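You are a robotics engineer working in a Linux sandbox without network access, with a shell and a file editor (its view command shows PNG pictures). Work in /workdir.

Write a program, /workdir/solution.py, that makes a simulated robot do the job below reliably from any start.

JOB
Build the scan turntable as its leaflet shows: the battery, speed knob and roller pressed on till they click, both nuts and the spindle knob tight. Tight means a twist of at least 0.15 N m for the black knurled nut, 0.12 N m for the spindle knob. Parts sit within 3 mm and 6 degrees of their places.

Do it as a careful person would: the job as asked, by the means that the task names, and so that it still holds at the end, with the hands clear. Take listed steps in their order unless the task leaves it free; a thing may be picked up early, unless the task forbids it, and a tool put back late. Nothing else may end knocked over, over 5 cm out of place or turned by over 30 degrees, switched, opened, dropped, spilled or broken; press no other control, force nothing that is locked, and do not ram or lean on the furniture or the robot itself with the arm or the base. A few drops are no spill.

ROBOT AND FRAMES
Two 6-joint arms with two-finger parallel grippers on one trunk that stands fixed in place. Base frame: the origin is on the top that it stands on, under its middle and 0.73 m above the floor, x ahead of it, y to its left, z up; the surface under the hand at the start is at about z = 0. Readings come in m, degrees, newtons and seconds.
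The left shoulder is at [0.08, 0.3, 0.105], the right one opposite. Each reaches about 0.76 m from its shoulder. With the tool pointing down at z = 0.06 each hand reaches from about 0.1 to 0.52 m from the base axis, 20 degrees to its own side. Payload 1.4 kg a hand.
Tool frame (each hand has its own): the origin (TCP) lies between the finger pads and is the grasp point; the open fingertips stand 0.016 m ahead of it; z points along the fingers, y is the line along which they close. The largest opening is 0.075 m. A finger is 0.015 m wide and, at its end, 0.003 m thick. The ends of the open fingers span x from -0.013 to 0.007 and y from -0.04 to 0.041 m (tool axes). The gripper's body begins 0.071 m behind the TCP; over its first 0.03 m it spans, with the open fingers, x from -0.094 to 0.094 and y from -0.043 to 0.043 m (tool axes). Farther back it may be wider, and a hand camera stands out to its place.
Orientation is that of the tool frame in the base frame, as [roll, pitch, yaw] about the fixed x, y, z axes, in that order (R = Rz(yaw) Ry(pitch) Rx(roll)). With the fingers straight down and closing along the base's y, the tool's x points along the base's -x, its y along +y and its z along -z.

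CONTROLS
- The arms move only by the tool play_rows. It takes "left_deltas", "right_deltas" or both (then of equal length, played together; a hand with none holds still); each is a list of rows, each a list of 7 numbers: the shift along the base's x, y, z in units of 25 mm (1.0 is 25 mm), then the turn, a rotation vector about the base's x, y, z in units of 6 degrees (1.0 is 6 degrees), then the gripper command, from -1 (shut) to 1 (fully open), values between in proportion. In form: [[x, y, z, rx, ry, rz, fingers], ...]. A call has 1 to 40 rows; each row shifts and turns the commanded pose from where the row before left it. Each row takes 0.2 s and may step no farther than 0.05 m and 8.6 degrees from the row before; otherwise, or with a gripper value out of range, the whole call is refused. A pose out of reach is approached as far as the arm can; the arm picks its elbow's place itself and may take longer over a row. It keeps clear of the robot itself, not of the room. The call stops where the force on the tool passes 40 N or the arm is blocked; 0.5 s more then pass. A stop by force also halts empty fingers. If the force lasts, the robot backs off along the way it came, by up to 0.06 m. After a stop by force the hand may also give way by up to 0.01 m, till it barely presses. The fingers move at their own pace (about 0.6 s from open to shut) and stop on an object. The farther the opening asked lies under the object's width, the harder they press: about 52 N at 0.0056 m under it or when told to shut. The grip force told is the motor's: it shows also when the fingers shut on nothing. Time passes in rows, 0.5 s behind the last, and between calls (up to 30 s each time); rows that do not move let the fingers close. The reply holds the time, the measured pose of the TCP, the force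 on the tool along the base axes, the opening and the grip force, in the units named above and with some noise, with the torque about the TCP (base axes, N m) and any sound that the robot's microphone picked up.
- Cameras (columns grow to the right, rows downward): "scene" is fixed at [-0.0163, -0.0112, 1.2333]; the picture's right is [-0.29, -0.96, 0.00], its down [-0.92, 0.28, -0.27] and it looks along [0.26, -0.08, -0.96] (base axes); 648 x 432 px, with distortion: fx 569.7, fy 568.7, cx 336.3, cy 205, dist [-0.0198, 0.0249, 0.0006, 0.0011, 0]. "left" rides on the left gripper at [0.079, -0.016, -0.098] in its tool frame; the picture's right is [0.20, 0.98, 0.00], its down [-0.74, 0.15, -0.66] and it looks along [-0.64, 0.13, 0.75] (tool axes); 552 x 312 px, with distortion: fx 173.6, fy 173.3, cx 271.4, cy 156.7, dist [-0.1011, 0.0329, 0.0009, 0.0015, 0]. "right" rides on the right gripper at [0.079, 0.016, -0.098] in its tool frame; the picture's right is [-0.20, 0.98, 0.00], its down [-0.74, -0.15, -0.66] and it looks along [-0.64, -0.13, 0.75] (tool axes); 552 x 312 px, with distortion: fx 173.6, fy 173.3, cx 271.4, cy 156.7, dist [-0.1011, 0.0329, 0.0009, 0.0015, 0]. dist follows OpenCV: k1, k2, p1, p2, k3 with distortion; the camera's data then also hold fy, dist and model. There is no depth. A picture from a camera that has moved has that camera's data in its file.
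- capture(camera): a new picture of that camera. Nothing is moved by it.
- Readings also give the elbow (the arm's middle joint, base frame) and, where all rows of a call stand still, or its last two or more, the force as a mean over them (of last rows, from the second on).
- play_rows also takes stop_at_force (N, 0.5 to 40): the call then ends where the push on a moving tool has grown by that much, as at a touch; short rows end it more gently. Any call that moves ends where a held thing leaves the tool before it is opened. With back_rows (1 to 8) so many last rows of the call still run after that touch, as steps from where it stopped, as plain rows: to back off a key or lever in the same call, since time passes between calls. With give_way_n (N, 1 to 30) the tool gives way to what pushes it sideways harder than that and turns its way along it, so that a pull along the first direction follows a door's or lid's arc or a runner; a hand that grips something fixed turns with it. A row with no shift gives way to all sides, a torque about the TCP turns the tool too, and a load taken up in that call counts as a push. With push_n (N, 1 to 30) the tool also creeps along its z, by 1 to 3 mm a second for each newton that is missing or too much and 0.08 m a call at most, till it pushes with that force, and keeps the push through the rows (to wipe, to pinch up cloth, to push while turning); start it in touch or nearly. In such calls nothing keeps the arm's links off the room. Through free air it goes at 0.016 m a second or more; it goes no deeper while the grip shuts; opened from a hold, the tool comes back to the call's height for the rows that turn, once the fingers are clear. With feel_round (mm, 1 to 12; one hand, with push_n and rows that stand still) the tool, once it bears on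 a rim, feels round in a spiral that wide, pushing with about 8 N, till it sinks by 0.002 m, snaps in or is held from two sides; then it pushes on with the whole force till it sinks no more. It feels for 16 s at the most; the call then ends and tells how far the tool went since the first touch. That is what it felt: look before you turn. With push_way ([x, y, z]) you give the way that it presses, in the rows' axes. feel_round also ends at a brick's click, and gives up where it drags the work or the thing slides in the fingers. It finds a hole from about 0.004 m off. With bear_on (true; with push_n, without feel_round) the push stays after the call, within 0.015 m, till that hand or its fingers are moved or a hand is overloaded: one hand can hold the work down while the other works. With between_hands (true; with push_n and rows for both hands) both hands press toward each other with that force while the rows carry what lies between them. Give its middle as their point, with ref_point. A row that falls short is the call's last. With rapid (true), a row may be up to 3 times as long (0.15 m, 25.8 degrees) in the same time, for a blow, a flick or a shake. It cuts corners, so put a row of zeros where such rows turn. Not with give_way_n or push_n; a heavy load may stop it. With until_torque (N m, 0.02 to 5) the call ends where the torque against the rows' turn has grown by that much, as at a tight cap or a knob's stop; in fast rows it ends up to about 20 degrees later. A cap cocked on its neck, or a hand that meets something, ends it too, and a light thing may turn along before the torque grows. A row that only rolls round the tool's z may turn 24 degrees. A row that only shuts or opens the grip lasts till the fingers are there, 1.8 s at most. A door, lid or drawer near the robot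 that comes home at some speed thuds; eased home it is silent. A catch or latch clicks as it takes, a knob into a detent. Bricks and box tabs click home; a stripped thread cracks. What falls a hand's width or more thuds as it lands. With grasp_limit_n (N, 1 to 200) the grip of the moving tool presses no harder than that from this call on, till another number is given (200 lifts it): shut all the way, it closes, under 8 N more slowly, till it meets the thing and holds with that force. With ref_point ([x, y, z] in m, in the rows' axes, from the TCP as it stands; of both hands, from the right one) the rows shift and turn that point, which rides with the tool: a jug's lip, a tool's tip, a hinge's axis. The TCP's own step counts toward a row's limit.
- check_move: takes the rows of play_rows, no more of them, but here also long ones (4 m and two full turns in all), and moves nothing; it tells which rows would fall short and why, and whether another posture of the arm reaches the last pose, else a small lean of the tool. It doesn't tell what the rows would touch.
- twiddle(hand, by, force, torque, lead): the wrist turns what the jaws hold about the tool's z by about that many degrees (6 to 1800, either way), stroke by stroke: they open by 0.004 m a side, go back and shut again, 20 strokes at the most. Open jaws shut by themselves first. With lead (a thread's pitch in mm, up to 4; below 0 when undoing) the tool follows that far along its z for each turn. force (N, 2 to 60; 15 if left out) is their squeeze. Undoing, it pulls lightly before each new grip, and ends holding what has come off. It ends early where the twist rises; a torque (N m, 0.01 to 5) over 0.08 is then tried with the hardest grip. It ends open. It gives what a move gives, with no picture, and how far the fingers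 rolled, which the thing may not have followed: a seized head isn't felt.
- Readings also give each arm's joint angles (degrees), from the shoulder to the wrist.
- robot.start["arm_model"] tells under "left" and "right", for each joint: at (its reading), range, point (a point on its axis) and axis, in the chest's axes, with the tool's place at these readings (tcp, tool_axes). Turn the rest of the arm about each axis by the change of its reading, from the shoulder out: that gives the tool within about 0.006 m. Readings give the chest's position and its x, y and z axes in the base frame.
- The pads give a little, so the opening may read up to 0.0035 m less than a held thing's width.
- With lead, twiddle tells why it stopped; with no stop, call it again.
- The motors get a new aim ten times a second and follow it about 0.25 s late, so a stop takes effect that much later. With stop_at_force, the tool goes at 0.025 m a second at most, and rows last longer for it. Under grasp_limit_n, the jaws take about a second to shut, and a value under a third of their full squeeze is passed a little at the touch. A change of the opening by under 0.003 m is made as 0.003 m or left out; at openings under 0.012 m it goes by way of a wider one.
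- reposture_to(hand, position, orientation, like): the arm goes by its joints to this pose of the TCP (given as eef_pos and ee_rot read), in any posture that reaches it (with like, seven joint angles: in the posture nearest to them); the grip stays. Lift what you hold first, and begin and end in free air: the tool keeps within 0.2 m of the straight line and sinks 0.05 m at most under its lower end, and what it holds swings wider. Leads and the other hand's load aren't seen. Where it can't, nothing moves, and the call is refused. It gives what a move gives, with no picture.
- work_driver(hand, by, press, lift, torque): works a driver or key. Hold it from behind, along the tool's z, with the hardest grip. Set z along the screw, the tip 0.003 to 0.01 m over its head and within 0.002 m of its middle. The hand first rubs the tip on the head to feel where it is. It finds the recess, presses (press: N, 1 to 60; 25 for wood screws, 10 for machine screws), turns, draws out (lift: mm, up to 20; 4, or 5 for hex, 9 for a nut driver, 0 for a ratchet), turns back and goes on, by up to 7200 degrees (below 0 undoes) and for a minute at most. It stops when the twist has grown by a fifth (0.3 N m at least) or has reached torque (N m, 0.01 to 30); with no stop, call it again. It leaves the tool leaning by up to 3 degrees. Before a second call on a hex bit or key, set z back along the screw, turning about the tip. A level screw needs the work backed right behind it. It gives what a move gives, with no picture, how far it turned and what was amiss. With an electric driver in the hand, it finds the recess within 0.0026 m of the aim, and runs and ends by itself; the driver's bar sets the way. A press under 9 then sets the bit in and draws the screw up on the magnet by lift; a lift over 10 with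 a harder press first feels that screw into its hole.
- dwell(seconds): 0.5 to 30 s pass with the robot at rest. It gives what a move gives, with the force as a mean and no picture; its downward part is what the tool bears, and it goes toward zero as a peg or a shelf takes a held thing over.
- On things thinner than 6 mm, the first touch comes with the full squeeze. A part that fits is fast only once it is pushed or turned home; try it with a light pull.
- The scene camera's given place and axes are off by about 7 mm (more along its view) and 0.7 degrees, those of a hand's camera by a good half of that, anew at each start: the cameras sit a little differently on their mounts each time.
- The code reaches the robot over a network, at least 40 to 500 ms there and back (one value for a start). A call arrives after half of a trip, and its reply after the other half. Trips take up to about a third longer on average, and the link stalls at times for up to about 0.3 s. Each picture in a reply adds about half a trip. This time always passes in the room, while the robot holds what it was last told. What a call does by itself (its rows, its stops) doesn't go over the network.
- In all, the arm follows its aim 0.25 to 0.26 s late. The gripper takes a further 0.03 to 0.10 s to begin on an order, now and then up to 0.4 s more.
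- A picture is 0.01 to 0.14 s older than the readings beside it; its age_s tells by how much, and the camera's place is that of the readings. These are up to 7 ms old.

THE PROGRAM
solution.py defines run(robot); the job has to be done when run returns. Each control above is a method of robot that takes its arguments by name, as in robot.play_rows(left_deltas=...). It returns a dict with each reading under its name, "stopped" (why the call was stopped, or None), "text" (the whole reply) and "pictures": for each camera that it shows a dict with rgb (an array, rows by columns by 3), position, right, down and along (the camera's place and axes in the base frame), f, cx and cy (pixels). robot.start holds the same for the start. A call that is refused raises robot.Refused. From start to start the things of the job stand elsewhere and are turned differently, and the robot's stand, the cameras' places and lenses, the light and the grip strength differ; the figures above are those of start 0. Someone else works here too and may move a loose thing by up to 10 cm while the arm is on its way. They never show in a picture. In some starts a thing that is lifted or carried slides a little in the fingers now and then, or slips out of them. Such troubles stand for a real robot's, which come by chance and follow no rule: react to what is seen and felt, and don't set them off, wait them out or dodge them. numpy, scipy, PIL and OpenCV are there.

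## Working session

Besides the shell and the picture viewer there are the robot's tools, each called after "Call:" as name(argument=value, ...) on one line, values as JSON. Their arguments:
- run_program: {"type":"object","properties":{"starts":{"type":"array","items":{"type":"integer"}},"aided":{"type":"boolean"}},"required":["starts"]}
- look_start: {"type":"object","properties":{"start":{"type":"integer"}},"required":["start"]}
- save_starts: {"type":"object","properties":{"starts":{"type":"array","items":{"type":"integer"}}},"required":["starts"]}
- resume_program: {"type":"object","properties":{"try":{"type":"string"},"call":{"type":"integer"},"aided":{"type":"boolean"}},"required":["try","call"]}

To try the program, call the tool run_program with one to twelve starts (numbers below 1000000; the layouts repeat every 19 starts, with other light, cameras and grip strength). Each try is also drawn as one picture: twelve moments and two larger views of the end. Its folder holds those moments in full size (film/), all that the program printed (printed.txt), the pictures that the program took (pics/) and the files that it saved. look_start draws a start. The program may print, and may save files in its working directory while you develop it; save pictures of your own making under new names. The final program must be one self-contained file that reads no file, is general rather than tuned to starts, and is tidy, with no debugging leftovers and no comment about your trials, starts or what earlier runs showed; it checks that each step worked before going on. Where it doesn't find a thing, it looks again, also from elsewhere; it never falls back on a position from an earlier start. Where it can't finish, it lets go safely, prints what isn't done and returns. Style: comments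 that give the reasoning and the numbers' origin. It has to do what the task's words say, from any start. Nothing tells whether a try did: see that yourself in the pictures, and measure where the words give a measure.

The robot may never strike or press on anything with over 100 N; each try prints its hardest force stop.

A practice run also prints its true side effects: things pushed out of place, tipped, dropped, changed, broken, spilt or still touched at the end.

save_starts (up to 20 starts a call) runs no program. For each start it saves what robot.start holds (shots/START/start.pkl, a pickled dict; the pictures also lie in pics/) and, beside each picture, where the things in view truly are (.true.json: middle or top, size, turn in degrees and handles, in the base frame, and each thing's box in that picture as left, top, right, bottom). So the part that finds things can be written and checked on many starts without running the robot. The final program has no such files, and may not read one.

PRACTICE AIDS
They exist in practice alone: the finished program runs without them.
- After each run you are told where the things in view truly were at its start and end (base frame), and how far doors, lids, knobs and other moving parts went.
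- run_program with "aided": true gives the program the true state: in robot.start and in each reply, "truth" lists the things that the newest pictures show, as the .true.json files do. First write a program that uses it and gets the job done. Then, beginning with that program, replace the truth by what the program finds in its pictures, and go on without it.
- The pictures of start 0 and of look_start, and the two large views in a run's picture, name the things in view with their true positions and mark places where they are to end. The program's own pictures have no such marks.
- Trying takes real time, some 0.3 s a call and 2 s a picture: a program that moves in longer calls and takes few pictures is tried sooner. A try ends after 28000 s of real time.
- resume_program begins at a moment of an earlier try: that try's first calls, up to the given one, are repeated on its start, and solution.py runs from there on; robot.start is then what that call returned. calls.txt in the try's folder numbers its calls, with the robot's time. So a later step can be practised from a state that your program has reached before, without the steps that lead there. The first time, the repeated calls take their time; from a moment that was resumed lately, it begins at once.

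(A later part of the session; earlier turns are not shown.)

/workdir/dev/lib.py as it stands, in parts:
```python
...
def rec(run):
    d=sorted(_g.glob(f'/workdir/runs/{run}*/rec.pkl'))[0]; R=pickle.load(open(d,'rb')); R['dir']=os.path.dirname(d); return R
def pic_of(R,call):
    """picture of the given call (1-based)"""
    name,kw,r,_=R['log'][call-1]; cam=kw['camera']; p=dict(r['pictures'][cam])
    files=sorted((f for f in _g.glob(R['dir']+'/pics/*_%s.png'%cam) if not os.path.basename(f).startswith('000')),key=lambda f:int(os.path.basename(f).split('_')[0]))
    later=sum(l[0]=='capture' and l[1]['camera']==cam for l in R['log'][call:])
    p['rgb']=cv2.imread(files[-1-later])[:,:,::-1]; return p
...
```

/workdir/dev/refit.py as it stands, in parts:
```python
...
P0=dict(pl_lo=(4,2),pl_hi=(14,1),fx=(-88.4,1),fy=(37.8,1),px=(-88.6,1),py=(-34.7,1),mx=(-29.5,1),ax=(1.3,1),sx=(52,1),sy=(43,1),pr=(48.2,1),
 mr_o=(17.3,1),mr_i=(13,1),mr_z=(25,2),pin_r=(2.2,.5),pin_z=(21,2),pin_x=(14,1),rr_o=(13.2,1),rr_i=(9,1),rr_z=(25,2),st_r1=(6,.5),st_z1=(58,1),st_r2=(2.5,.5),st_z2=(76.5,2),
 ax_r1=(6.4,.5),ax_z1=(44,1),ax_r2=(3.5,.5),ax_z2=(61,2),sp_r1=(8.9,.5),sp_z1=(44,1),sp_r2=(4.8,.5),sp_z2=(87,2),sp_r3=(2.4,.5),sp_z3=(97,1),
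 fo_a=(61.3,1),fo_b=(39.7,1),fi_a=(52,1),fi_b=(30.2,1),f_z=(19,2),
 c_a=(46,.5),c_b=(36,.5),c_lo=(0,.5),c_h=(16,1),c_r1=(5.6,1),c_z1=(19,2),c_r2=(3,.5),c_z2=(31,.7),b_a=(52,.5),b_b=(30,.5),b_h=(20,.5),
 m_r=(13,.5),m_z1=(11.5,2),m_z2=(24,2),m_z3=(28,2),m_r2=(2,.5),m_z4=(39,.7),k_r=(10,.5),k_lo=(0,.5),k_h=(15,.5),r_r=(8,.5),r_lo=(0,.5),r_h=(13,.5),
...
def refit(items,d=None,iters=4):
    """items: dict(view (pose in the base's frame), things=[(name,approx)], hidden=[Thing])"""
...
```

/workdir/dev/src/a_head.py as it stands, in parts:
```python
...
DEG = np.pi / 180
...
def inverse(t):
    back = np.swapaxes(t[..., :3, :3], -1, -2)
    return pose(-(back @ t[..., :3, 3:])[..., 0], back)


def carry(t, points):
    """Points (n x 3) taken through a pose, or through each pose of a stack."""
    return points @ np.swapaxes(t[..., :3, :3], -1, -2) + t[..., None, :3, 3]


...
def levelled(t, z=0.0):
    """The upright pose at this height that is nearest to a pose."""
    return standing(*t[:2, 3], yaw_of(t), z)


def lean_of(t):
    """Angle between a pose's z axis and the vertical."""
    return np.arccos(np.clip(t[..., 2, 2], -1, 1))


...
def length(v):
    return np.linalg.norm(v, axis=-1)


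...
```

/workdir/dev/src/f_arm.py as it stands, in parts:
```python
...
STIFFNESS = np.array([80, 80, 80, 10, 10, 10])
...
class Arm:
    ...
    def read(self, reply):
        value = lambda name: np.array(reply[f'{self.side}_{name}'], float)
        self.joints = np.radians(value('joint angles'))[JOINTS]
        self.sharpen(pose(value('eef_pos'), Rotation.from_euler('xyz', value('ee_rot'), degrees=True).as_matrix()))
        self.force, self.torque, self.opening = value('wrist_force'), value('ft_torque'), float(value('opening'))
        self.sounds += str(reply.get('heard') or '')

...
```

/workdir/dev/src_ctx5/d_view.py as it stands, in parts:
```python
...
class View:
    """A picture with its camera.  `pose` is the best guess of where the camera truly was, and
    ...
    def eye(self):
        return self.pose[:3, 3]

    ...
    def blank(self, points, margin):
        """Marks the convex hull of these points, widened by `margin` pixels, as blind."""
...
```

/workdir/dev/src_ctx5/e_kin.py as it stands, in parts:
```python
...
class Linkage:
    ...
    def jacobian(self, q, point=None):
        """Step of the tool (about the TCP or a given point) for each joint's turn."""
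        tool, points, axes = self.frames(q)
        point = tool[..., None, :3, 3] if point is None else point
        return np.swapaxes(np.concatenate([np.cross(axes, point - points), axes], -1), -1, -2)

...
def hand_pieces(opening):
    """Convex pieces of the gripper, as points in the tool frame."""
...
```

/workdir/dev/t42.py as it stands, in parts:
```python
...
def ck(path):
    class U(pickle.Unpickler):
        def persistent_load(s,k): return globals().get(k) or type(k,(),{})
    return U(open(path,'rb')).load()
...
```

View /workdir/v/a.png

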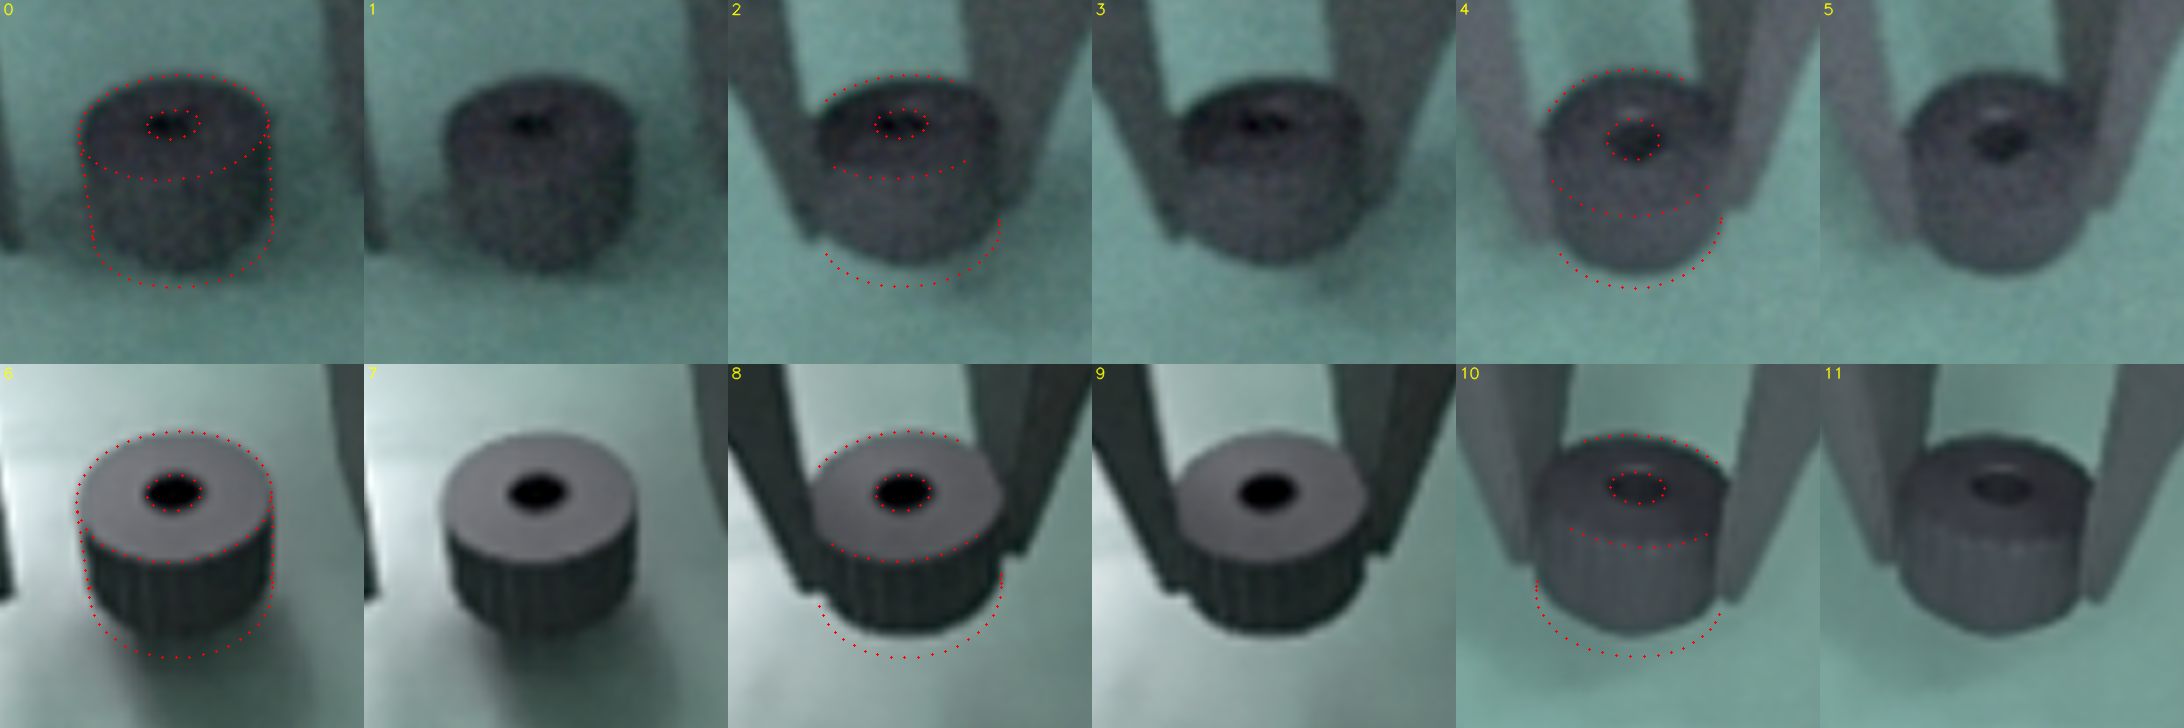

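```bash
cd /workdir/dev; cat refit.py; cat t26.py; cat src/b_shapes.py | sed -n 1,174p
```

```text
"""joint fit of the kit's sizes to hand pictures of the (partly) built turntable"""
from lib import *
P0=dict(pl_lo=(4,2),pl_hi=(14,1),fx=(-88.4,1),fy=(37.8,1),px=(-88.6,1),py=(-34.7,1),mx=(-29.5,1),ax=(1.3,1),sx=(52,1),sy=(43,1),pr=(48.2,1),
 mr_o=(17.3,1),mr_i=(13,1),mr_z=(25,2),pin_r=(2.2,.5),pin_z=(21,2),pin_x=(14,1),rr_o=(13.2,1),rr_i=(9,1),rr_z=(25,2),st_r1=(6,.5),st_z1=(58,1),st_r2=(2.5,.5),st_z2=(76.5,2),
 ax_r1=(6.4,.5),ax_z1=(44,1),ax_r2=(3.5,.5),ax_z2=(61,2),sp_r1=(8.9,.5),sp_z1=(44,1),sp_r2=(4.8,.5),sp_z2=(87,2),sp_r3=(2.4,.5),sp_z3=(97,1),
 fo_a=(61.3,1),fo_b=(39.7,1),fi_a=(52,1),fi_b=(30.2,1),f_z=(19,2),
 c_a=(46,.5),c_b=(36,.5),c_lo=(0,.5),c_h=(16,1),c_r1=(5.6,1),c_z1=(19,2),c_r2=(3,.5),c_z2=(31,.7),b_a=(52,.5),b_b=(30,.5),b_h=(20,.5),
 m_r=(13,.5),m_z1=(11.5,2),m_z2=(24,2),m_z3=(28,2),m_r2=(2,.5),m_z4=(39,.7),k_r=(10,.5),k_lo=(0,.5),k_h=(15,.5),r_r=(8,.5),r_lo=(0,.5),r_h=(13,.5),
 i_r=(22,.5),i_lo=(0,.5),i_h=(12,.5),i_r1=(17,1),i_r2=(3.8,.5),d_r=(28,.5),d_lo=(0,.5),d_z=(12,1),d_r1=(16,.5),d_h=(22,.5),d_r2=(5.1,.5),
 p_r=(9,.5),p_lo=(0,.5),p_z=(45,2),p_br=(6.7,.5),p_bz=(45,1),g_a=(26,.5),g_b=(110,.5),g_lo=(0,.5),g_h=(10,.5),g_r=(3.3,.5),n_r=(11,.5),n_lo=(0,.5),n_h=(16,.5),n_r1=(3,.5),
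 t_r=(64,.5),t_lo=(0,.5),t_z=(6,1),t_r1=(15,.5),t_h=(22,.5),t_br=(7.6,.7),t_bz=(15,1.5),t_r2=(5.2,.5),t_bi=(4,.5),t_bR=(48,.7),s_r=(16,.5),s_lo=(0,.5),s_h=(16,.5),
 e_r=(3.8,.5),e_z=(10,2),e_r1=(6.4,.7),e_z1=(30.5,2),e_br=(8,.5),e_bz=(36.5,.7))
class NS:
    def __init__(s,d): s.__dict__.update(d)
def pin(at,lo,*steps):
    lows=[lo]+[t for _,t in steps]; return [Cylinder(r,l,t,'metal',at=at) for (r,t),l in zip(steps,lows)]
def make(name,d):
    p=NS(d)
    if name=='base':
        T=p.pl_hi; R=thirds(p.pr,p.sx)
        return Shape([Box((250,140),p.pl_lo,T,'dark',sign=1),Cylinder(p.mr_o,T,p.mr_z,'metal',at=(p.mx,0),sign=-1)]+[Cylinder(p.pin_r,T,p.pin_z,'yellow',at=(p.px+x,p.py),sign=-1) for x in(-p.pin_x,p.pin_x)]
          +[Cylinder(p.rr_o,T,p.rr_z,'metal',at=at,sign=-1) for at in R]+[c for y in(-p.sy,p.sy) for c in pin((p.mx,y),T,(p.st_r1,p.st_z1),(p.st_r2,p.st_z2))]
          +pin((p.ax,0),T,(p.ax_r1,p.ax_z1),(p.ax_r2,p.ax_z2))+pin((p.sx,0),T,(p.sp_r1,p.sp_z1),(p.sp_r2,p.sp_z2),(p.sp_r3,p.sp_z3)),
          rings=[(p.mx,0,p.mr_i,p.mr_z,1)]+[(*at,p.rr_i,p.rr_z,1) for at in R],frames=[(p.fx,p.fy,p.fo_a,p.fo_b,p.f_z,-1),(p.fx,p.fy,p.fi_a,p.fi_b,p.f_z,1)],pitch=3)
    C=lambda r,a,b,**k:Cylinder(r,a,b,'x',**k)
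    return {'speed controller':lambda:Shape([Box((p.c_a,p.c_b),p.c_lo,p.c_h,'x'),C(p.c_r1,p.c_h,p.c_z1),C(p.c_r2,p.c_z1,p.c_z2)]),
     'battery':lambda:Shape([Box((p.b_a,p.b_b),0,p.b_h,'x')]),
     'motor':lambda:Shape([C(p.m_r,0,p.m_z1),C(p.m_r,p.m_z1,p.m_z2),C(p.m_r,p.m_z2,p.m_z3),C(p.m_r2,p.m_z3,p.m_z4)]),
     'speed knob':lambda:Shape([C(p.k_r,p.k_lo,p.k_h)]),'roller':lambda:Shape([C(p.r_r,p.r_lo,p.r_h)]),
     'idler':lambda:Shape([C(p.i_r,p.i_lo,p.i_h)],rings=[(0,0,p.i_r1,p.i_h,-1),(0,0,p.i_r2,p.i_h,1)]),
     'drum':lambda:Shape([C(p.d_r,p.d_lo,p.d_z),C(p.d_r1,p.d_z,p.d_h)],rings=[(0,0,p.d_r2,p.d_h,1)]),
     'ball post':lambda:Shape([C(p.p_r,p.p_lo,p.p_z),Ball(p.p_br,p.p_bz,'x')]),
     'bridge':lambda:Shape([Box((p.g_a,p.g_b),p.g_lo,p.g_h,'x')],rings=[(0,y,p.g_r,p.g_h,1) for y in(-p.sy,p.sy)]),
     'nut':lambda:Shape([C(p.n_r,p.n_lo,p.n_h)],rings=[(0,0,p.n_r1,p.n_h,1)]),
     'platter':lambda:Shape([C(p.t_r,p.t_lo,p.t_z),C(p.t_r1,p.t_z,p.t_h)]+[C(p.t_br,p.t_z,p.t_bz,at=at) for at in thirds(p.t_bR)],rings=[(0,0,p.t_r2,p.t_h,1)]+[(*at,p.t_bi,p.t_bz,1) for at in thirds(p.t_bR)]),
     'spindle knob':lambda:Shape([C(p.s_r,p.s_lo,p.s_h)]),
     'marker peg':lambda:Shape([C(p.e_r,0,p.e_z),C(p.e_r1,p.e_z,p.e_z1),Ball(p.e_br,p.e_bz,'x')])}[name]()
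def seat(name,approx,d):
    """exact place in the base's frame, from an approximate one"""
    p=NS(d)
    if name=='base': return np.eye(4)
    if approx[2,3]<0.005 or name=='marker peg': return approx
    opts={'speed controller':[(p.px,p.py,14)],'battery':[(p.fx,p.fy,14)],'motor':[(p.mx,0,14)],'speed knob':[(p.px,p.py,35)],'roller':[(p.mx,0,44)],'idler':[(p.ax,0,44)],'drum':[(p.sx,0,44)],
      'ball post':[(*a,14) for a in thirds(p.pr,p.sx)],'bridge':[(p.mx,0,58)],'nut':[(p.mx,y,68) for y in(-p.sy,p.sy)],'platter':[(p.sx,0,66)],'spindle knob':[(p.sx,0,88)]}[name]
    o=min(np.array(opts)*MM,key=lambda o:length(o-approx[:3,3])); return pose(o,approx[:3,:3])
def all_rows(shape,eye): return np.vstack(shape.marks+[e for s in shape.solids for e in s.edges(eye,shape.pitch)])
def refit(items,d=None,iters=4):
    """items: dict(view (pose in the base's frame), things=[(name,approx)], hidden=[Thing])"""
    d=dict(d or {k:v[0] for k,v in P0.items()}); keys=list(d); names={n for I in items for n,_ in I['things']}; sig=np.array([P0[k][1] for k in keys])
    for it in range(iters):
        S={n:make(n,d) for n in names}; alt={}; eye0=np.array([.1,.07,.2])
        for n in names:
            r0=all_rows(S[n],eye0); alt[n]=[]
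            for j,k in enumerate(keys):
                d2={**d,k:d[k]+1e-4}; s2=make(n,d2); r=all_rows(s2,eye0)
                if r.shape==r0.shape and (np.abs(r-r0).max()>1e-10 or k in('px','py','fx','fy','mx','ax','sx','sy','pr')): alt[n].append((j,s2,d2))
        H=np.diag(1/sig**2); g=np.array([(P0[k][0]-d[k]) for k in keys])/sig**2; res={n:[] for n in names}
        for I in items:
            v=I['view']; th=[Thing(S[n],seat(n,a,d)) for n,a in I['things']]; I.setdefault('cam0',v.pose); AA=[];BB=[];OO=[];WW=[]; NN=[]
            for (n,a),t in zip(I['things'],th):
                pl=t.pose; eye=carry(inverse(pl),v.eye[None])[0]; rows=all_rows(t.shape,eye); P=carry(pl,rows[:,:3]); px=v.project(P); ok=v.shows(px)
                if ok.sum()<10 or length(eye)>0.3: continue
                for o in th+I['hidden']:
                    b=inverse(o.pose); ok[ok]=~o.shape.hides(carry(b,P[ok]),carry(b,v.eye[None])[0])
                if ok.sum()<10: continue
                al=unit(v.project(P[ok]+1e-4*rows[ok,3:6]@pl[:3,:3].T)-px[ok]); nn=al[:,::-1]*[-1,1]; off,cl=v.nearest_edges(px[ok],nn,rows[ok,6],3 if it==0 else 2); R=v.pixel_rates(P[ok],nn); B=np.zeros((ok.sum(),len(keys)))
                for j,s2,d2 in alt[n]:
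                    r2=all_rows(s2,eye)
                    if r2.shape==rows.shape: B[:,j]=((carry(seat(n,a,d2),r2[ok,:3])-P[ok])*R).sum(1)/1e-4
                AA.append(-np.c_[R,np.cross(P[ok]-v.eye,R)]); BB.append(B); OO.append(off); WW.append(cl*np.where(rows[ok,6]==0,.6,1)/(0.35**2*4)); NN+=[n]*len(off)
            if not AA: continue
            A,B,off,w0=np.vstack(AA),np.vstack(BB),np.concatenate(OO),np.concatenate(WW); pr=np.linalg.inv(spread(2*MM,.5*DEG)); st=np.zeros(6)
            for sc in 2,1,.6,.5:
                w=w0/(1+((off-A@st)/sc)**2); M=A.T@(w[:,None]*A)+pr; ga=A.T@(w*off)-pr@gap(v.pose,I['cam0']); st=np.linalg.solve(M,ga)
            AB=A.T@(w[:,None]*B); H+=B.T@(w[:,None]*B)-AB.T@np.linalg.solve(M,AB); g+=B.T@(w*off)-AB.T@st; v.pose=nudged(v.pose,st)
            for n in set(NN): m=np.array(NN)==n; res[n].append(np.mean(np.abs(off-A@st)[m]<0.5))
        x=np.linalg.solve(H,g)
        for k,y in zip(keys,x): d[k]+=float(np.clip(1.4*y,-1.2,1.2))
        print(it,{n[:7]:round(float(np.mean(r)),2) for n,r in res.items() if r},flush=True)
    sd=np.sqrt(np.diag(np.linalg.inv(H))); print(' '.join('%s=%.1f'%(k,d[k]) for k,s,s0 in zip(keys,sd,sig) if s<0.6*s0)); return d
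from refit import *
KN={k.name:k for k in list(globals().values()) if isinstance(k,Kind)}
items=[]
for run in '014_start3','014_start17':
    R=rec(run); c=[n for n in R['notes'] if n['tag']=='calibrated'][0]; x,y,w=c['values'][-3:]*[.01,.01,2*DEG]; B=standing(c['guess'][0,3]+x,c['guess'][1,3]+y,yaw_of(c['guess'])+w); mounted=[]; k=0
    for n in R['notes']:
        if n['tag']!='view' or n['what'] not in('base','mounted'): continue
        if n['what']=='mounted': mounted=mounted+[(n['kind'],inverse(B)@n['pose'])]; hid=[]; Bv=B
        else:
            k+=1
            if k%2: continue
            Bv=n['pose']; hid=[Thing(KN[n['others'][-1][0]],inverse(Bv)@n['others'][-1][1])]
        v=View(pic_of(R,n['call'])); v.pose=n['cam']
        for piece in hand_pieces(n['w']): v.blank(carry(n['tool'],piece),3)
        v.pose=inverse(Bv)@v.pose; items.append(dict(view=v,things=[('base',np.eye(4))]+mounted,hidden=hid))
print(len(items)); d=refit(items,iters=6); pickle.dump(d,open('dims1.pkl','wb'))


# ---------------------------------------------------------------------------
# Shapes.  A thing's frame has its origin in the middle of its foot, z up.
# Solids are given in mm.  An edge's sign tells which side of it is brighter
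# (+1 outside, -1 inside, 0 either).
# ---------------------------------------------------------------------------

def circle_edge(x, y, radius, z, sign, pitch):
    angle = np.linspace(0, 2 * np.pi, max(8, 4 * round(np.pi / 2 * radius / pitch)), endpoint=False)
    c, s, zero = np.cos(angle), np.sin(angle), 0 * angle
    return np.c_[x + radius * c, y + radius * s, zero + z, -s, c, zero, zero + sign]


def line_edge(start, end, sign, pitch):
    """Rows of point, direction and sign along a straight edge."""
    start, run = np.array(start), np.subtract(end, start)
    count = max(1, round(length(run) / pitch))
    share = (np.arange(count)[:, None] + 0.5) / count
    return np.c_[start + share * run, np.tile(np.r_[unit(run), sign], (count, 1))]


def slab_span(start, run, low, high):
    """Where along rays they enter and leave the space between two parallel planes."""
    a, b = (low - start) / run, (high - start) / run
    return np.minimum(a, b), np.maximum(a, b)


SKIN = 0.4 * MM  # Solids are shrunk by this for sight lines, so that they don't hide their own edges.


class Cylinder:
    def __init__(self, radius, low, high, colour, at=(0, 0), sign=0):
        self.radius, self.low, self.high = radius * MM, low * MM, high * MM
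        self.at, self.colour, self.sign = np.array(at) * MM, colour, sign

    def hides(self, points, run):
        enter, leave = slab_span(points[:, 2], run[:, 2], self.low + SKIN, self.high - SKIN)
        enter, leave = np.maximum(enter, 0), np.minimum(leave, 1)
        off, flat = points[:, :2] - self.at, run[:, :2]
        nearest = np.clip(-(off * flat).sum(1) / (flat * flat).sum(1), enter, leave)
        return (enter < leave) & (length(off + nearest[:, None] * flat) < self.radius - SKIN)

    def edges(self, eye, pitch):
        out = [circle_edge(*self.at, self.radius, self.high, self.sign, pitch),
               circle_edge(*self.at, self.radius, self.low, 0, pitch)]
        way = eye[:2] - self.at
        half = np.arccos(min(1, self.radius / length(way)))
        for angle in np.arctan2(way[1], way[0]) + np.array([-half, half]):
            foot = self.at + self.radius * np.array([np.cos(angle), np.sin(angle)])
            out.append(line_edge([*foot, self.low], [*foot, self.high], 0, pitch))
        return out

    def surface(self, pitch):
        levels = np.linspace(self.low, self.high, 2 + int((self.high - self.low) / (3 * pitch)))
        return np.vstack([circle_edge(*self.at, self.radius, z, 0, pitch)[:, :3] for z in levels])


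class Box:
    def __init__(self, size, low, high, colour, sign=0):
        self.low_corner, self.high_corner = np.r_[-np.array(size) / 2, low] * MM, np.r_[np.array(size) / 2, high] * MM
        self.colour, self.sign = colour, sign

    def hides(self, points, run):
        enter, leave = slab_span(points, run, self.low_corner + SKIN, self.high_corner - SKIN)
        return np.maximum(enter.max(1), 0) < np.minimum(leave.min(1), 1)

    def edges(self, eye, pitch):
        """With a sign, only the outline is given: between its own faces the contrast is poor."""
        (x0, y0, z0), (x1, y1, z1) = self.low_corner, self.high_corner
        corners = np.array([[x0, y0], [x1, y0], [x1, y1], [x0, y1]])
        out = []
        for a, b in zip(corners, np.roll(corners, -1, 0)):
            facing = (eye[:2] - a) @ [b[1] - a[1], a[0] - b[0]] > 0
            if facing:
                out.append(line_edge([*a, z0], [*b, z0], self.sign, pitch))
            if not (facing and self.sign):
                out.append(line_edge([*a, z1], [*b, z1], self.sign, pitch))
            out.append(line_edge([*a, z0], [*a, z1], 0, pitch))
        return out

    def surface(self, pitch):
        axes = [np.linspace(a, b, 2 + int((b - a) / (2 * pitch))) for a, b in zip(self.low_corner, self.high_corner)]
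        grid = np.stack(np.meshgrid(*axes, indexing='ij'), -1)
        return np.vstack([side.reshape(-1, 3) for side in (grid[0], grid[-1], grid[:, 0], grid[:, -1])])


class Ball:
    def __init__(self, radius, z, colour):
        self.radius, self.middle, self.colour = radius * MM, z * MM * UP, colour

    def hides(self, points, run):
        off = points - self.middle
        nearest = np.clip(-(off * run).sum(1) / (run * run).sum(1), 0, 1)
        return length(off + nearest[:, None] * run) < self.radius - SKIN

    def edges(self, eye, pitch):
        way = unit(eye - self.middle)
        across = unit(np.cross(UP + 1e-6, way))
        axes = np.array([across, np.cross(way, across), way])
        rim = circle_edge(0, 0, self.radius, 0, 0, pitch)
        return [np.c_[rim[:, :3] @ axes + self.middle, rim[:, 3:6] @ axes, rim[:, 6]]]

    def surface(self, pitch):
        angles = np.arange(pitch / 2, np.pi * self.radius, pitch) / self.radius
        return np.vstack([circle_edge(0, 0, self.radius * np.sin(a), self.radius * np.cos(a), 0, pitch)[:, :3]
                          for a in angles]) + self.middle


class Shape:
    """Solids, and the edges of holes and rims on their tops: rings (x, y, radius, z, sign) and
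    frames (x, y, length, width, z, sign).  `patches` are flat solids that only lend their colour."""

    def __init__(self, solids, rings=(), frames=(), patches=(), pitch=1.5):
        self.solids, self.pitch = solids, pitch * MM
        holes = [Cylinder(radius, z, z, 'hole', (x, y)) for x, y, radius, z, sign in rings if sign > 0]
        self.patches = [(patch.surface(4 * MM), patch.colour) for patch in [*patches, *holes]]
        self.marks = [circle_edge(*np.multiply(ring[:4], MM), ring[4], self.pitch) for ring in rings]
        for x, y, a, b, z, sign in frames:
            corners = (np.array([[-a, -b, 0], [a, -b, 0], [a, b, 0], [-a, b, 0]]) / 2 + [x, y, z]) * MM
            self.marks += [line_edge(p, q, sign, self.pitch) for p, q in zip(corners, np.roll(corners, -1, 0))]
        self.pieces = [solid.surface(4 * MM) for solid in solids]  # Points on each solid's sides.
        self.hull = np.vstack(self.pieces)
        self.height = self.hull[:, 2].max()
        self.radius = length(self.hull[:, :2]).max()
        self.middle = UP * self.height / 2

    def hides(self, points, eye):
        run = eye - points
        run = np.where(np.abs(run) < 1e-9, 1e-9, run)
        return np.any([solid.hides(points, run) for solid in self.solids], 0)

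    def edges(self, eye):
        """The edge points that can be seen from `eye`.  A side that mirrors its surroundings shows none."""
        plain = [solid for solid in self.solids if solid.colour != 'mirror']
        rows = np.vstack(self.marks + [edge for solid in plain for edge in solid.edges(eye, self.pitch)])
        return rows[~self.hides(rows[:, :3], eye)]


class Thing:
    """A shape that stands somewhere."""

    def __init__(self, shape, place):
        self.shape, self.pose = shape, place

    @property
    def pieces(self):
        return [carry(self.pose, piece) for piece in self.shape.pieces]

    def hides(self, points, eye):
        back = inverse(self.pose)
        return self.shape.hides(carry(back, points), carry(back, eye[None])[0])

    def edges(self, eye):
        rows = self.shape.edges(carry(inverse(self.pose), eye[None])[0])
        return np.c_[carry(self.pose, rows[:, :3]), rows[:, 3:6] @ self.pose[:3, :3].T, rows[:, 6]]


class Assembly:
    """Several things that are seen as one shape."""

    def __init__(self, things):
        self.things = list(things)

    @property
    def pieces(self):
        return [piece for thing in self.things for piece in thing.pieces]

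    def hides(self, points, eye):
        return np.any([thing.hides(points, eye) for thing in self.things], 0)

    def edges(self, eye):
        rows = np.vstack([thing.edges(eye) for thing in self.things])
        return rows[~self.hides(rows[:, :3], eye)]
```

```bash
cd /workdir/dev; cat > t57.py <<'E'
from refit import *
import refit as rf
rf.P0.update(n_lo=(3,2),n_h=(16,.2),k_lo=(0,1.5),k_h=(15,.2),r_lo=(0,1.5),r_h=(13,.2),s_lo=(1,2),s_h=(16,.2),p_lo=(0,1),i_lo=(0,1),i_h=(12,.2),d_lo=(0,1.5),d_h=(22,.2),t_lo=(0,1.5),t_h=(22,.2),c_lo=(0,1),g_h=(10,.2),g_lo=(0,1),b_h=(20,1),m_z4=(39,.3),c_z2=(31,.3))
items=[]
for run in sys.argv[1:]:
    R=rec(run)
    for n in R['notes']:
        if n['tag'] in('low','held','ident') and n['pose'][2,3]<.025 and n.get('m0',n['match'])>.55 and (n['tag']!='held' or lean_of(n['pose'])<3*DEG and abs(n['pose'][2,3]-.013)<.006 and n['w']<.06):
            if length(n['cam'][:3,3]-n['pose'][:3,3])>(.2 if n['kind'] in('spindle knob','platter','marker peg') else .15): continue
            v=View(pic_of(R,n['call'])); v.pose=n['cam']
            for piece in hand_pieces(n['w']): v.blank(carry(n['tool'],piece),3)
            P=levelled(n['pose'],n['pose'][2,3] if n['tag']=='held' else 0); v.pose=inverse(P)@v.pose; items.append(dict(view=v,things=[(n['kind'],np.eye(4))],hidden=[]))
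import collections; print(collections.Counter(I['things'][0][0] for I in items)); d=refit(items,iters=6)
E
timeout 550 python t57.py 023_start2 023_start7 023_start12 019_start1 019_start6 019_start9 2>&1 | tail -4
```

```text
3 {'drum': 0.83, 'battery': 0.73, 'platter': 0.87, 'ball po': 0.84, 'nut': 0.76, 'marker ': 0.86, 'idler': 0.86, 'roller': 0.95, 'bridge': 0.84, 'speed k': 0.91, 'spindle': 0.77, 'speed c': 0.7}
4 {'drum': 0.83, 'battery': 0.74, 'platter': 0.87, 'ball po': 0.83, 'nut': 0.76, 'marker ': 0.85, 'idler': 0.86, 'roller': 0.95, 'bridge': 0.84, 'speed k': 0.91, 'spindle': 0.78, 'speed c': 0.7}
5 {'drum': 0.83, 'battery': 0.75, 'platter': 0.87, 'ball po': 0.83, 'nut': 0.76, 'marker ': 0.86, 'idler': 0.86, 'roller': 0.95, 'bridge': 0.84, 'speed k': 0.91, 'spindle': 0.78, 'speed c': 0.7}
sy=43.1 c_a=46.1 c_b=35.9 c_lo=-0.6 c_h=16.1 c_r1=5.7 c_z1=19.3 c_r2=2.9 b_a=52.4 b_b=29.7 b_h=18.7 k_r=9.9 k_lo=1.4 r_r=8.1 r_lo=1.3 i_r=22.3 i_lo=1.0 i_r1=17.3 i_r2=4.7 d_r=28.3 d_lo=1.2 d_z=11.8 d_r1=16.0 d_r2=5.1 p_r=8.9 p_z=45.8 g_a=25.6 g_lo=1.4 g_r=3.3 n_r=10.9 n_lo=4.2 n_r1=3.1 t_z=6.1 t_r1=15.0 t_br=7.9 t_bz=15.4 t_r2=5.3 t_bi=4.4 t_bR=48.2 s_r=16.3 s_lo=2.7 e_r=3.9 e_z=8.8 e_r1=6.3 e_z1=31.2 e_br=7.8
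```

```bash
cd /workdir/dev; cat > t58.py <<'E'
from t42 import ck,glob
from lib import *
np.set_printoptions(precision=1)
for run in sys.argv[1:]:
    R=rec(run); J=ck(sorted(glob.glob(R['dir']+'/ck_*.pkl'))[0]); A={x.side:x for x in J.arms}; prev=0; G=[]
    for n in R['notes']:
        if n['tag']=='move': arm=A[n['arm']]; kind=n['kind']
        if n['tag']=='peck':
            arm.read(R['log'][n['call']-1][2]); Jm=arm.link.jacobian(arm.joints,carry(arm.tool,np.array([[0,0,.02]])))[:3]; C=Jm/STIFFNESS@Jm.T; K=np.linalg.inv(C)
            if n['call']!=prev+1: G.append([kind[-5:],n['call'],K[2]/1e3,C[2,2]*1e3,n['up']*1e3,n['F'][2],[]])
            else: G[-1][-1].append((n['up']*1e3,n['F'][2],length(n['F'][:2])))
            prev=n['call']
    for g in G:
        if len(g[-1])>=2:
            m=np.median(g[-1],0); print(run[-2:],g[1],g[0],'Kz %.2f lat %.2f'%(g[2][2],length(g[2][:2])),'1/Czz %.2f'%(1/g[3]),'air up %.1f F %.1f'%(g[4],g[5]),'| n %d up %.1f Fz %.1f Fxy %.1f'%(len(g[-1]),*m))
E
python t58.py 023_start2 023_start7 023_start12
```

```text
t2 75 ttery Kz 0.33 lat 0.17 1/Czz 0.20 air up 1.0 F 0.2 | n 3 up 9.0 Fz 5.7 Fxy 1.4
t2 104 motor Kz 0.39 lat 0.09 1/Czz 0.34 air up -3.2 F 0.5 | n 5 up 9.5 Fz 6.9 Fxy 1.6
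t2 174 oller Kz 0.39 lat 0.11 1/Czz 0.31 air up 11.0 F 7.9 | n 5 up 10.0 Fz 7.5 Fxy 1.0
t2 187 oller Kz 0.39 lat 0.10 1/Czz 0.32 air up 1.5 F 0.7 | n 4 up 8.3 Fz 4.0 Fxy 1.3
t2 198 oller Kz 0.39 lat 0.11 1/Czz 0.32 air up 8.4 F 3.3 | n 4 up 8.7 Fz 5.8 Fxy 1.1
t2 209 oller Kz 0.39 lat 0.11 1/Czz 0.31 air up 10.3 F 6.0 | n 4 up 9.4 Fz 7.0 Fxy 1.2
t2 221 oller Kz 0.38 lat 0.10 1/Czz 0.32 air up 4.2 F 0.3 | n 3 up 9.0 Fz 3.9 Fxy 1.5
t2 238 oller Kz 0.38 lat 0.11 1/Czz 0.30 air up 10.9 F 8.0 | n 2 up 7.4 Fz 5.1 Fxy 1.6
t2 247 oller Kz 0.39 lat 0.11 1/Czz 0.31 air up 10.4 F 7.5 | n 4 up 7.7 Fz 2.4 Fxy 0.7
t2 265 oller Kz 0.38 lat 0.11 1/Czz 0.31 air up 10.5 F 8.2 | n 3 up 8.2 Fz 2.9 Fxy 1.5
t2 275 oller Kz 0.38 lat 0.11 1/Czz 0.31 air up 10.7 F 5.2 | n 3 up 9.2 Fz 2.9 Fxy 1.3
t2 320 oller Kz 0.39 lat 0.11 1/Czz 0.32 air up 0.6 F 1.0 | n 4 up 8.7 Fz 4.9 Fxy 1.2
t2 331 oller Kz 0.39 lat 0.12 1/Czz 0.30 air up 9.7 F 7.3 | n 3 up 9.1 Fz 7.4 Fxy 1.6
t2 342 oller Kz 0.39 lat 0.11 1/Czz 0.31 air up 1.9 F 1.1 | n 3 up 6.5 Fz 1.5 Fxy 0.3
t2 352 oller Kz 0.39 lat 0.12 1/Czz 0.31 air up 8.1 F 1.6 | n 7 up 8.0 Fz 3.1 Fxy 0.8
t2 366 oller Kz 0.40 lat 0.12 1/Czz 0.31 air up 4.8 F 1.2 | n 2 up 9.5 Fz 6.7 Fxy 1.2
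t2 376 oller Kz 0.39 lat 0.11 1/Czz 0.31 air up 5.7 F 1.0 | n 2 up 6.1 Fz 3.3 Fxy 1.1
t2 385 oller Kz 0.39 lat 0.12 1/Czz 0.31 air up 7.7 F 4.8 | n 21 up 9.1 Fz 5.6 Fxy 1.1
t2 434 oller Kz 0.37 lat 0.04 1/Czz 0.36 air up 6.3 F 1.3 | n 4 up 8.1 Fz 2.3 Fxy 2.6
t2 515  post Kz 0.47 lat 0.16 1/Czz 0.37 air up -2.1 F 1.2 | n 7 up 7.6 Fz 7.8 Fxy 1.9
t2 617 nut Kz 0.43 lat 0.11 1/Czz 0.35 air up 1.8 F 1.6 | n 2 up 2.5 Fz 1.8 Fxy 1.4
t2 644 nut Kz 0.41 lat 0.07 1/Czz 0.39 air up -2.7 F 0.1 | n 2 up 3.1 Fz 4.5 Fxy 3.9
t7 77 ttery Kz 0.35 lat 0.06 1/Czz 0.32 air up 0.9 F -0.5 | n 2 up 7.0 Fz 6.4 Fxy 2.0
t7 105 motor Kz 0.36 lat 0.07 1/Czz 0.33 air up 0.3 F 1.0 | n 4 up 7.5 Fz 7.7 Fxy 1.9
t7 131  knob Kz 0.41 lat 0.07 1/Czz 0.37 air up -1.0 F 0.2 | n 8 up 9.5 Fz 4.4 Fxy 0.9
t7 147  knob Kz 0.41 lat 0.07 1/Czz 0.37 air up 0.4 F 0.5 | n 2 up 7.1 Fz 2.4 Fxy 0.5
t7 248 drum Kz 0.22 lat 0.09 1/Czz 0.18 air up 1.7 F 0.2 | n 8 up 10.5 Fz 2.0 Fxy 2.9
t7 264 drum Kz 0.22 lat 0.10 1/Czz 0.17 air up 12.3 F -0.3 | n 7 up 10.7 Fz 3.1 Fxy 2.8
t7 338  post Kz 0.46 lat 0.11 1/Czz 0.37 air up -0.4 F 1.5 | n 4 up 10.4 Fz 8.5 Fxy 1.1
t7 362 ridge Kz 0.29 lat 0.10 1/Czz 0.24 air up 3.4 F 0.4 | n 6 up 10.6 Fz 4.8 Fxy 3.2
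t7 388 nut Kz 0.41 lat 0.03 1/Czz 0.40 air up 1.8 F 1.2 | n 2 up 5.9 Fz 3.5 Fxy 3.6
t7 421 nut Kz 0.33 lat 0.07 1/Czz 0.29 air up 3.1 F 0.9 | n 2 up 5.6 Fz 2.0 Fxy 3.7
t7 446 nut Kz 0.42 lat 0.20 1/Czz 0.25 air up -0.3 F 0.5 | n 8 up 11.9 Fz 10.4 Fxy 1.8
t7 589 nut Kz 0.35 lat 0.22 1/Czz 0.19 air up -0.5 F 2.5 | n 3 up 12.4 Fz 8.8 Fxy 3.0
12 77 ttery Kz 0.35 lat 0.06 1/Czz 0.32 air up 5.1 F 0.5 | n 4 up 9.6 Fz 9.0 Fxy 1.7
12 151 oller Kz 0.34 lat 0.09 1/Czz 0.29 air up -3.6 F -1.6 | n 8 up 9.1 Fz 7.6 Fxy 1.6
12 167 oller Kz 0.34 lat 0.09 1/Czz 0.29 air up -0.9 F 0.2 | n 2 up 6.3 Fz 4.5 Fxy 1.9
12 241  post Kz 0.40 lat 0.13 1/Czz 0.33 air up -2.9 F 0.3 | n 2 up 5.4 Fz 4.5 Fxy 1.1
12 266  post Kz 0.26 lat 0.10 1/Czz 0.20 air up 13.9 F 2.2 | n 8 up 10.2 Fz 3.0 Fxy 3.6
12 319  post Kz 0.31 lat 0.09 1/Czz 0.26 air up -1.8 F 1.4 | n 8 up 10.0 Fz 4.8 Fxy 2.4
12 335  post Kz 0.31 lat 0.09 1/Czz 0.26 air up -4.3 F 0.9 | n 6 up 9.7 Fz 5.6 Fxy 2.5
```

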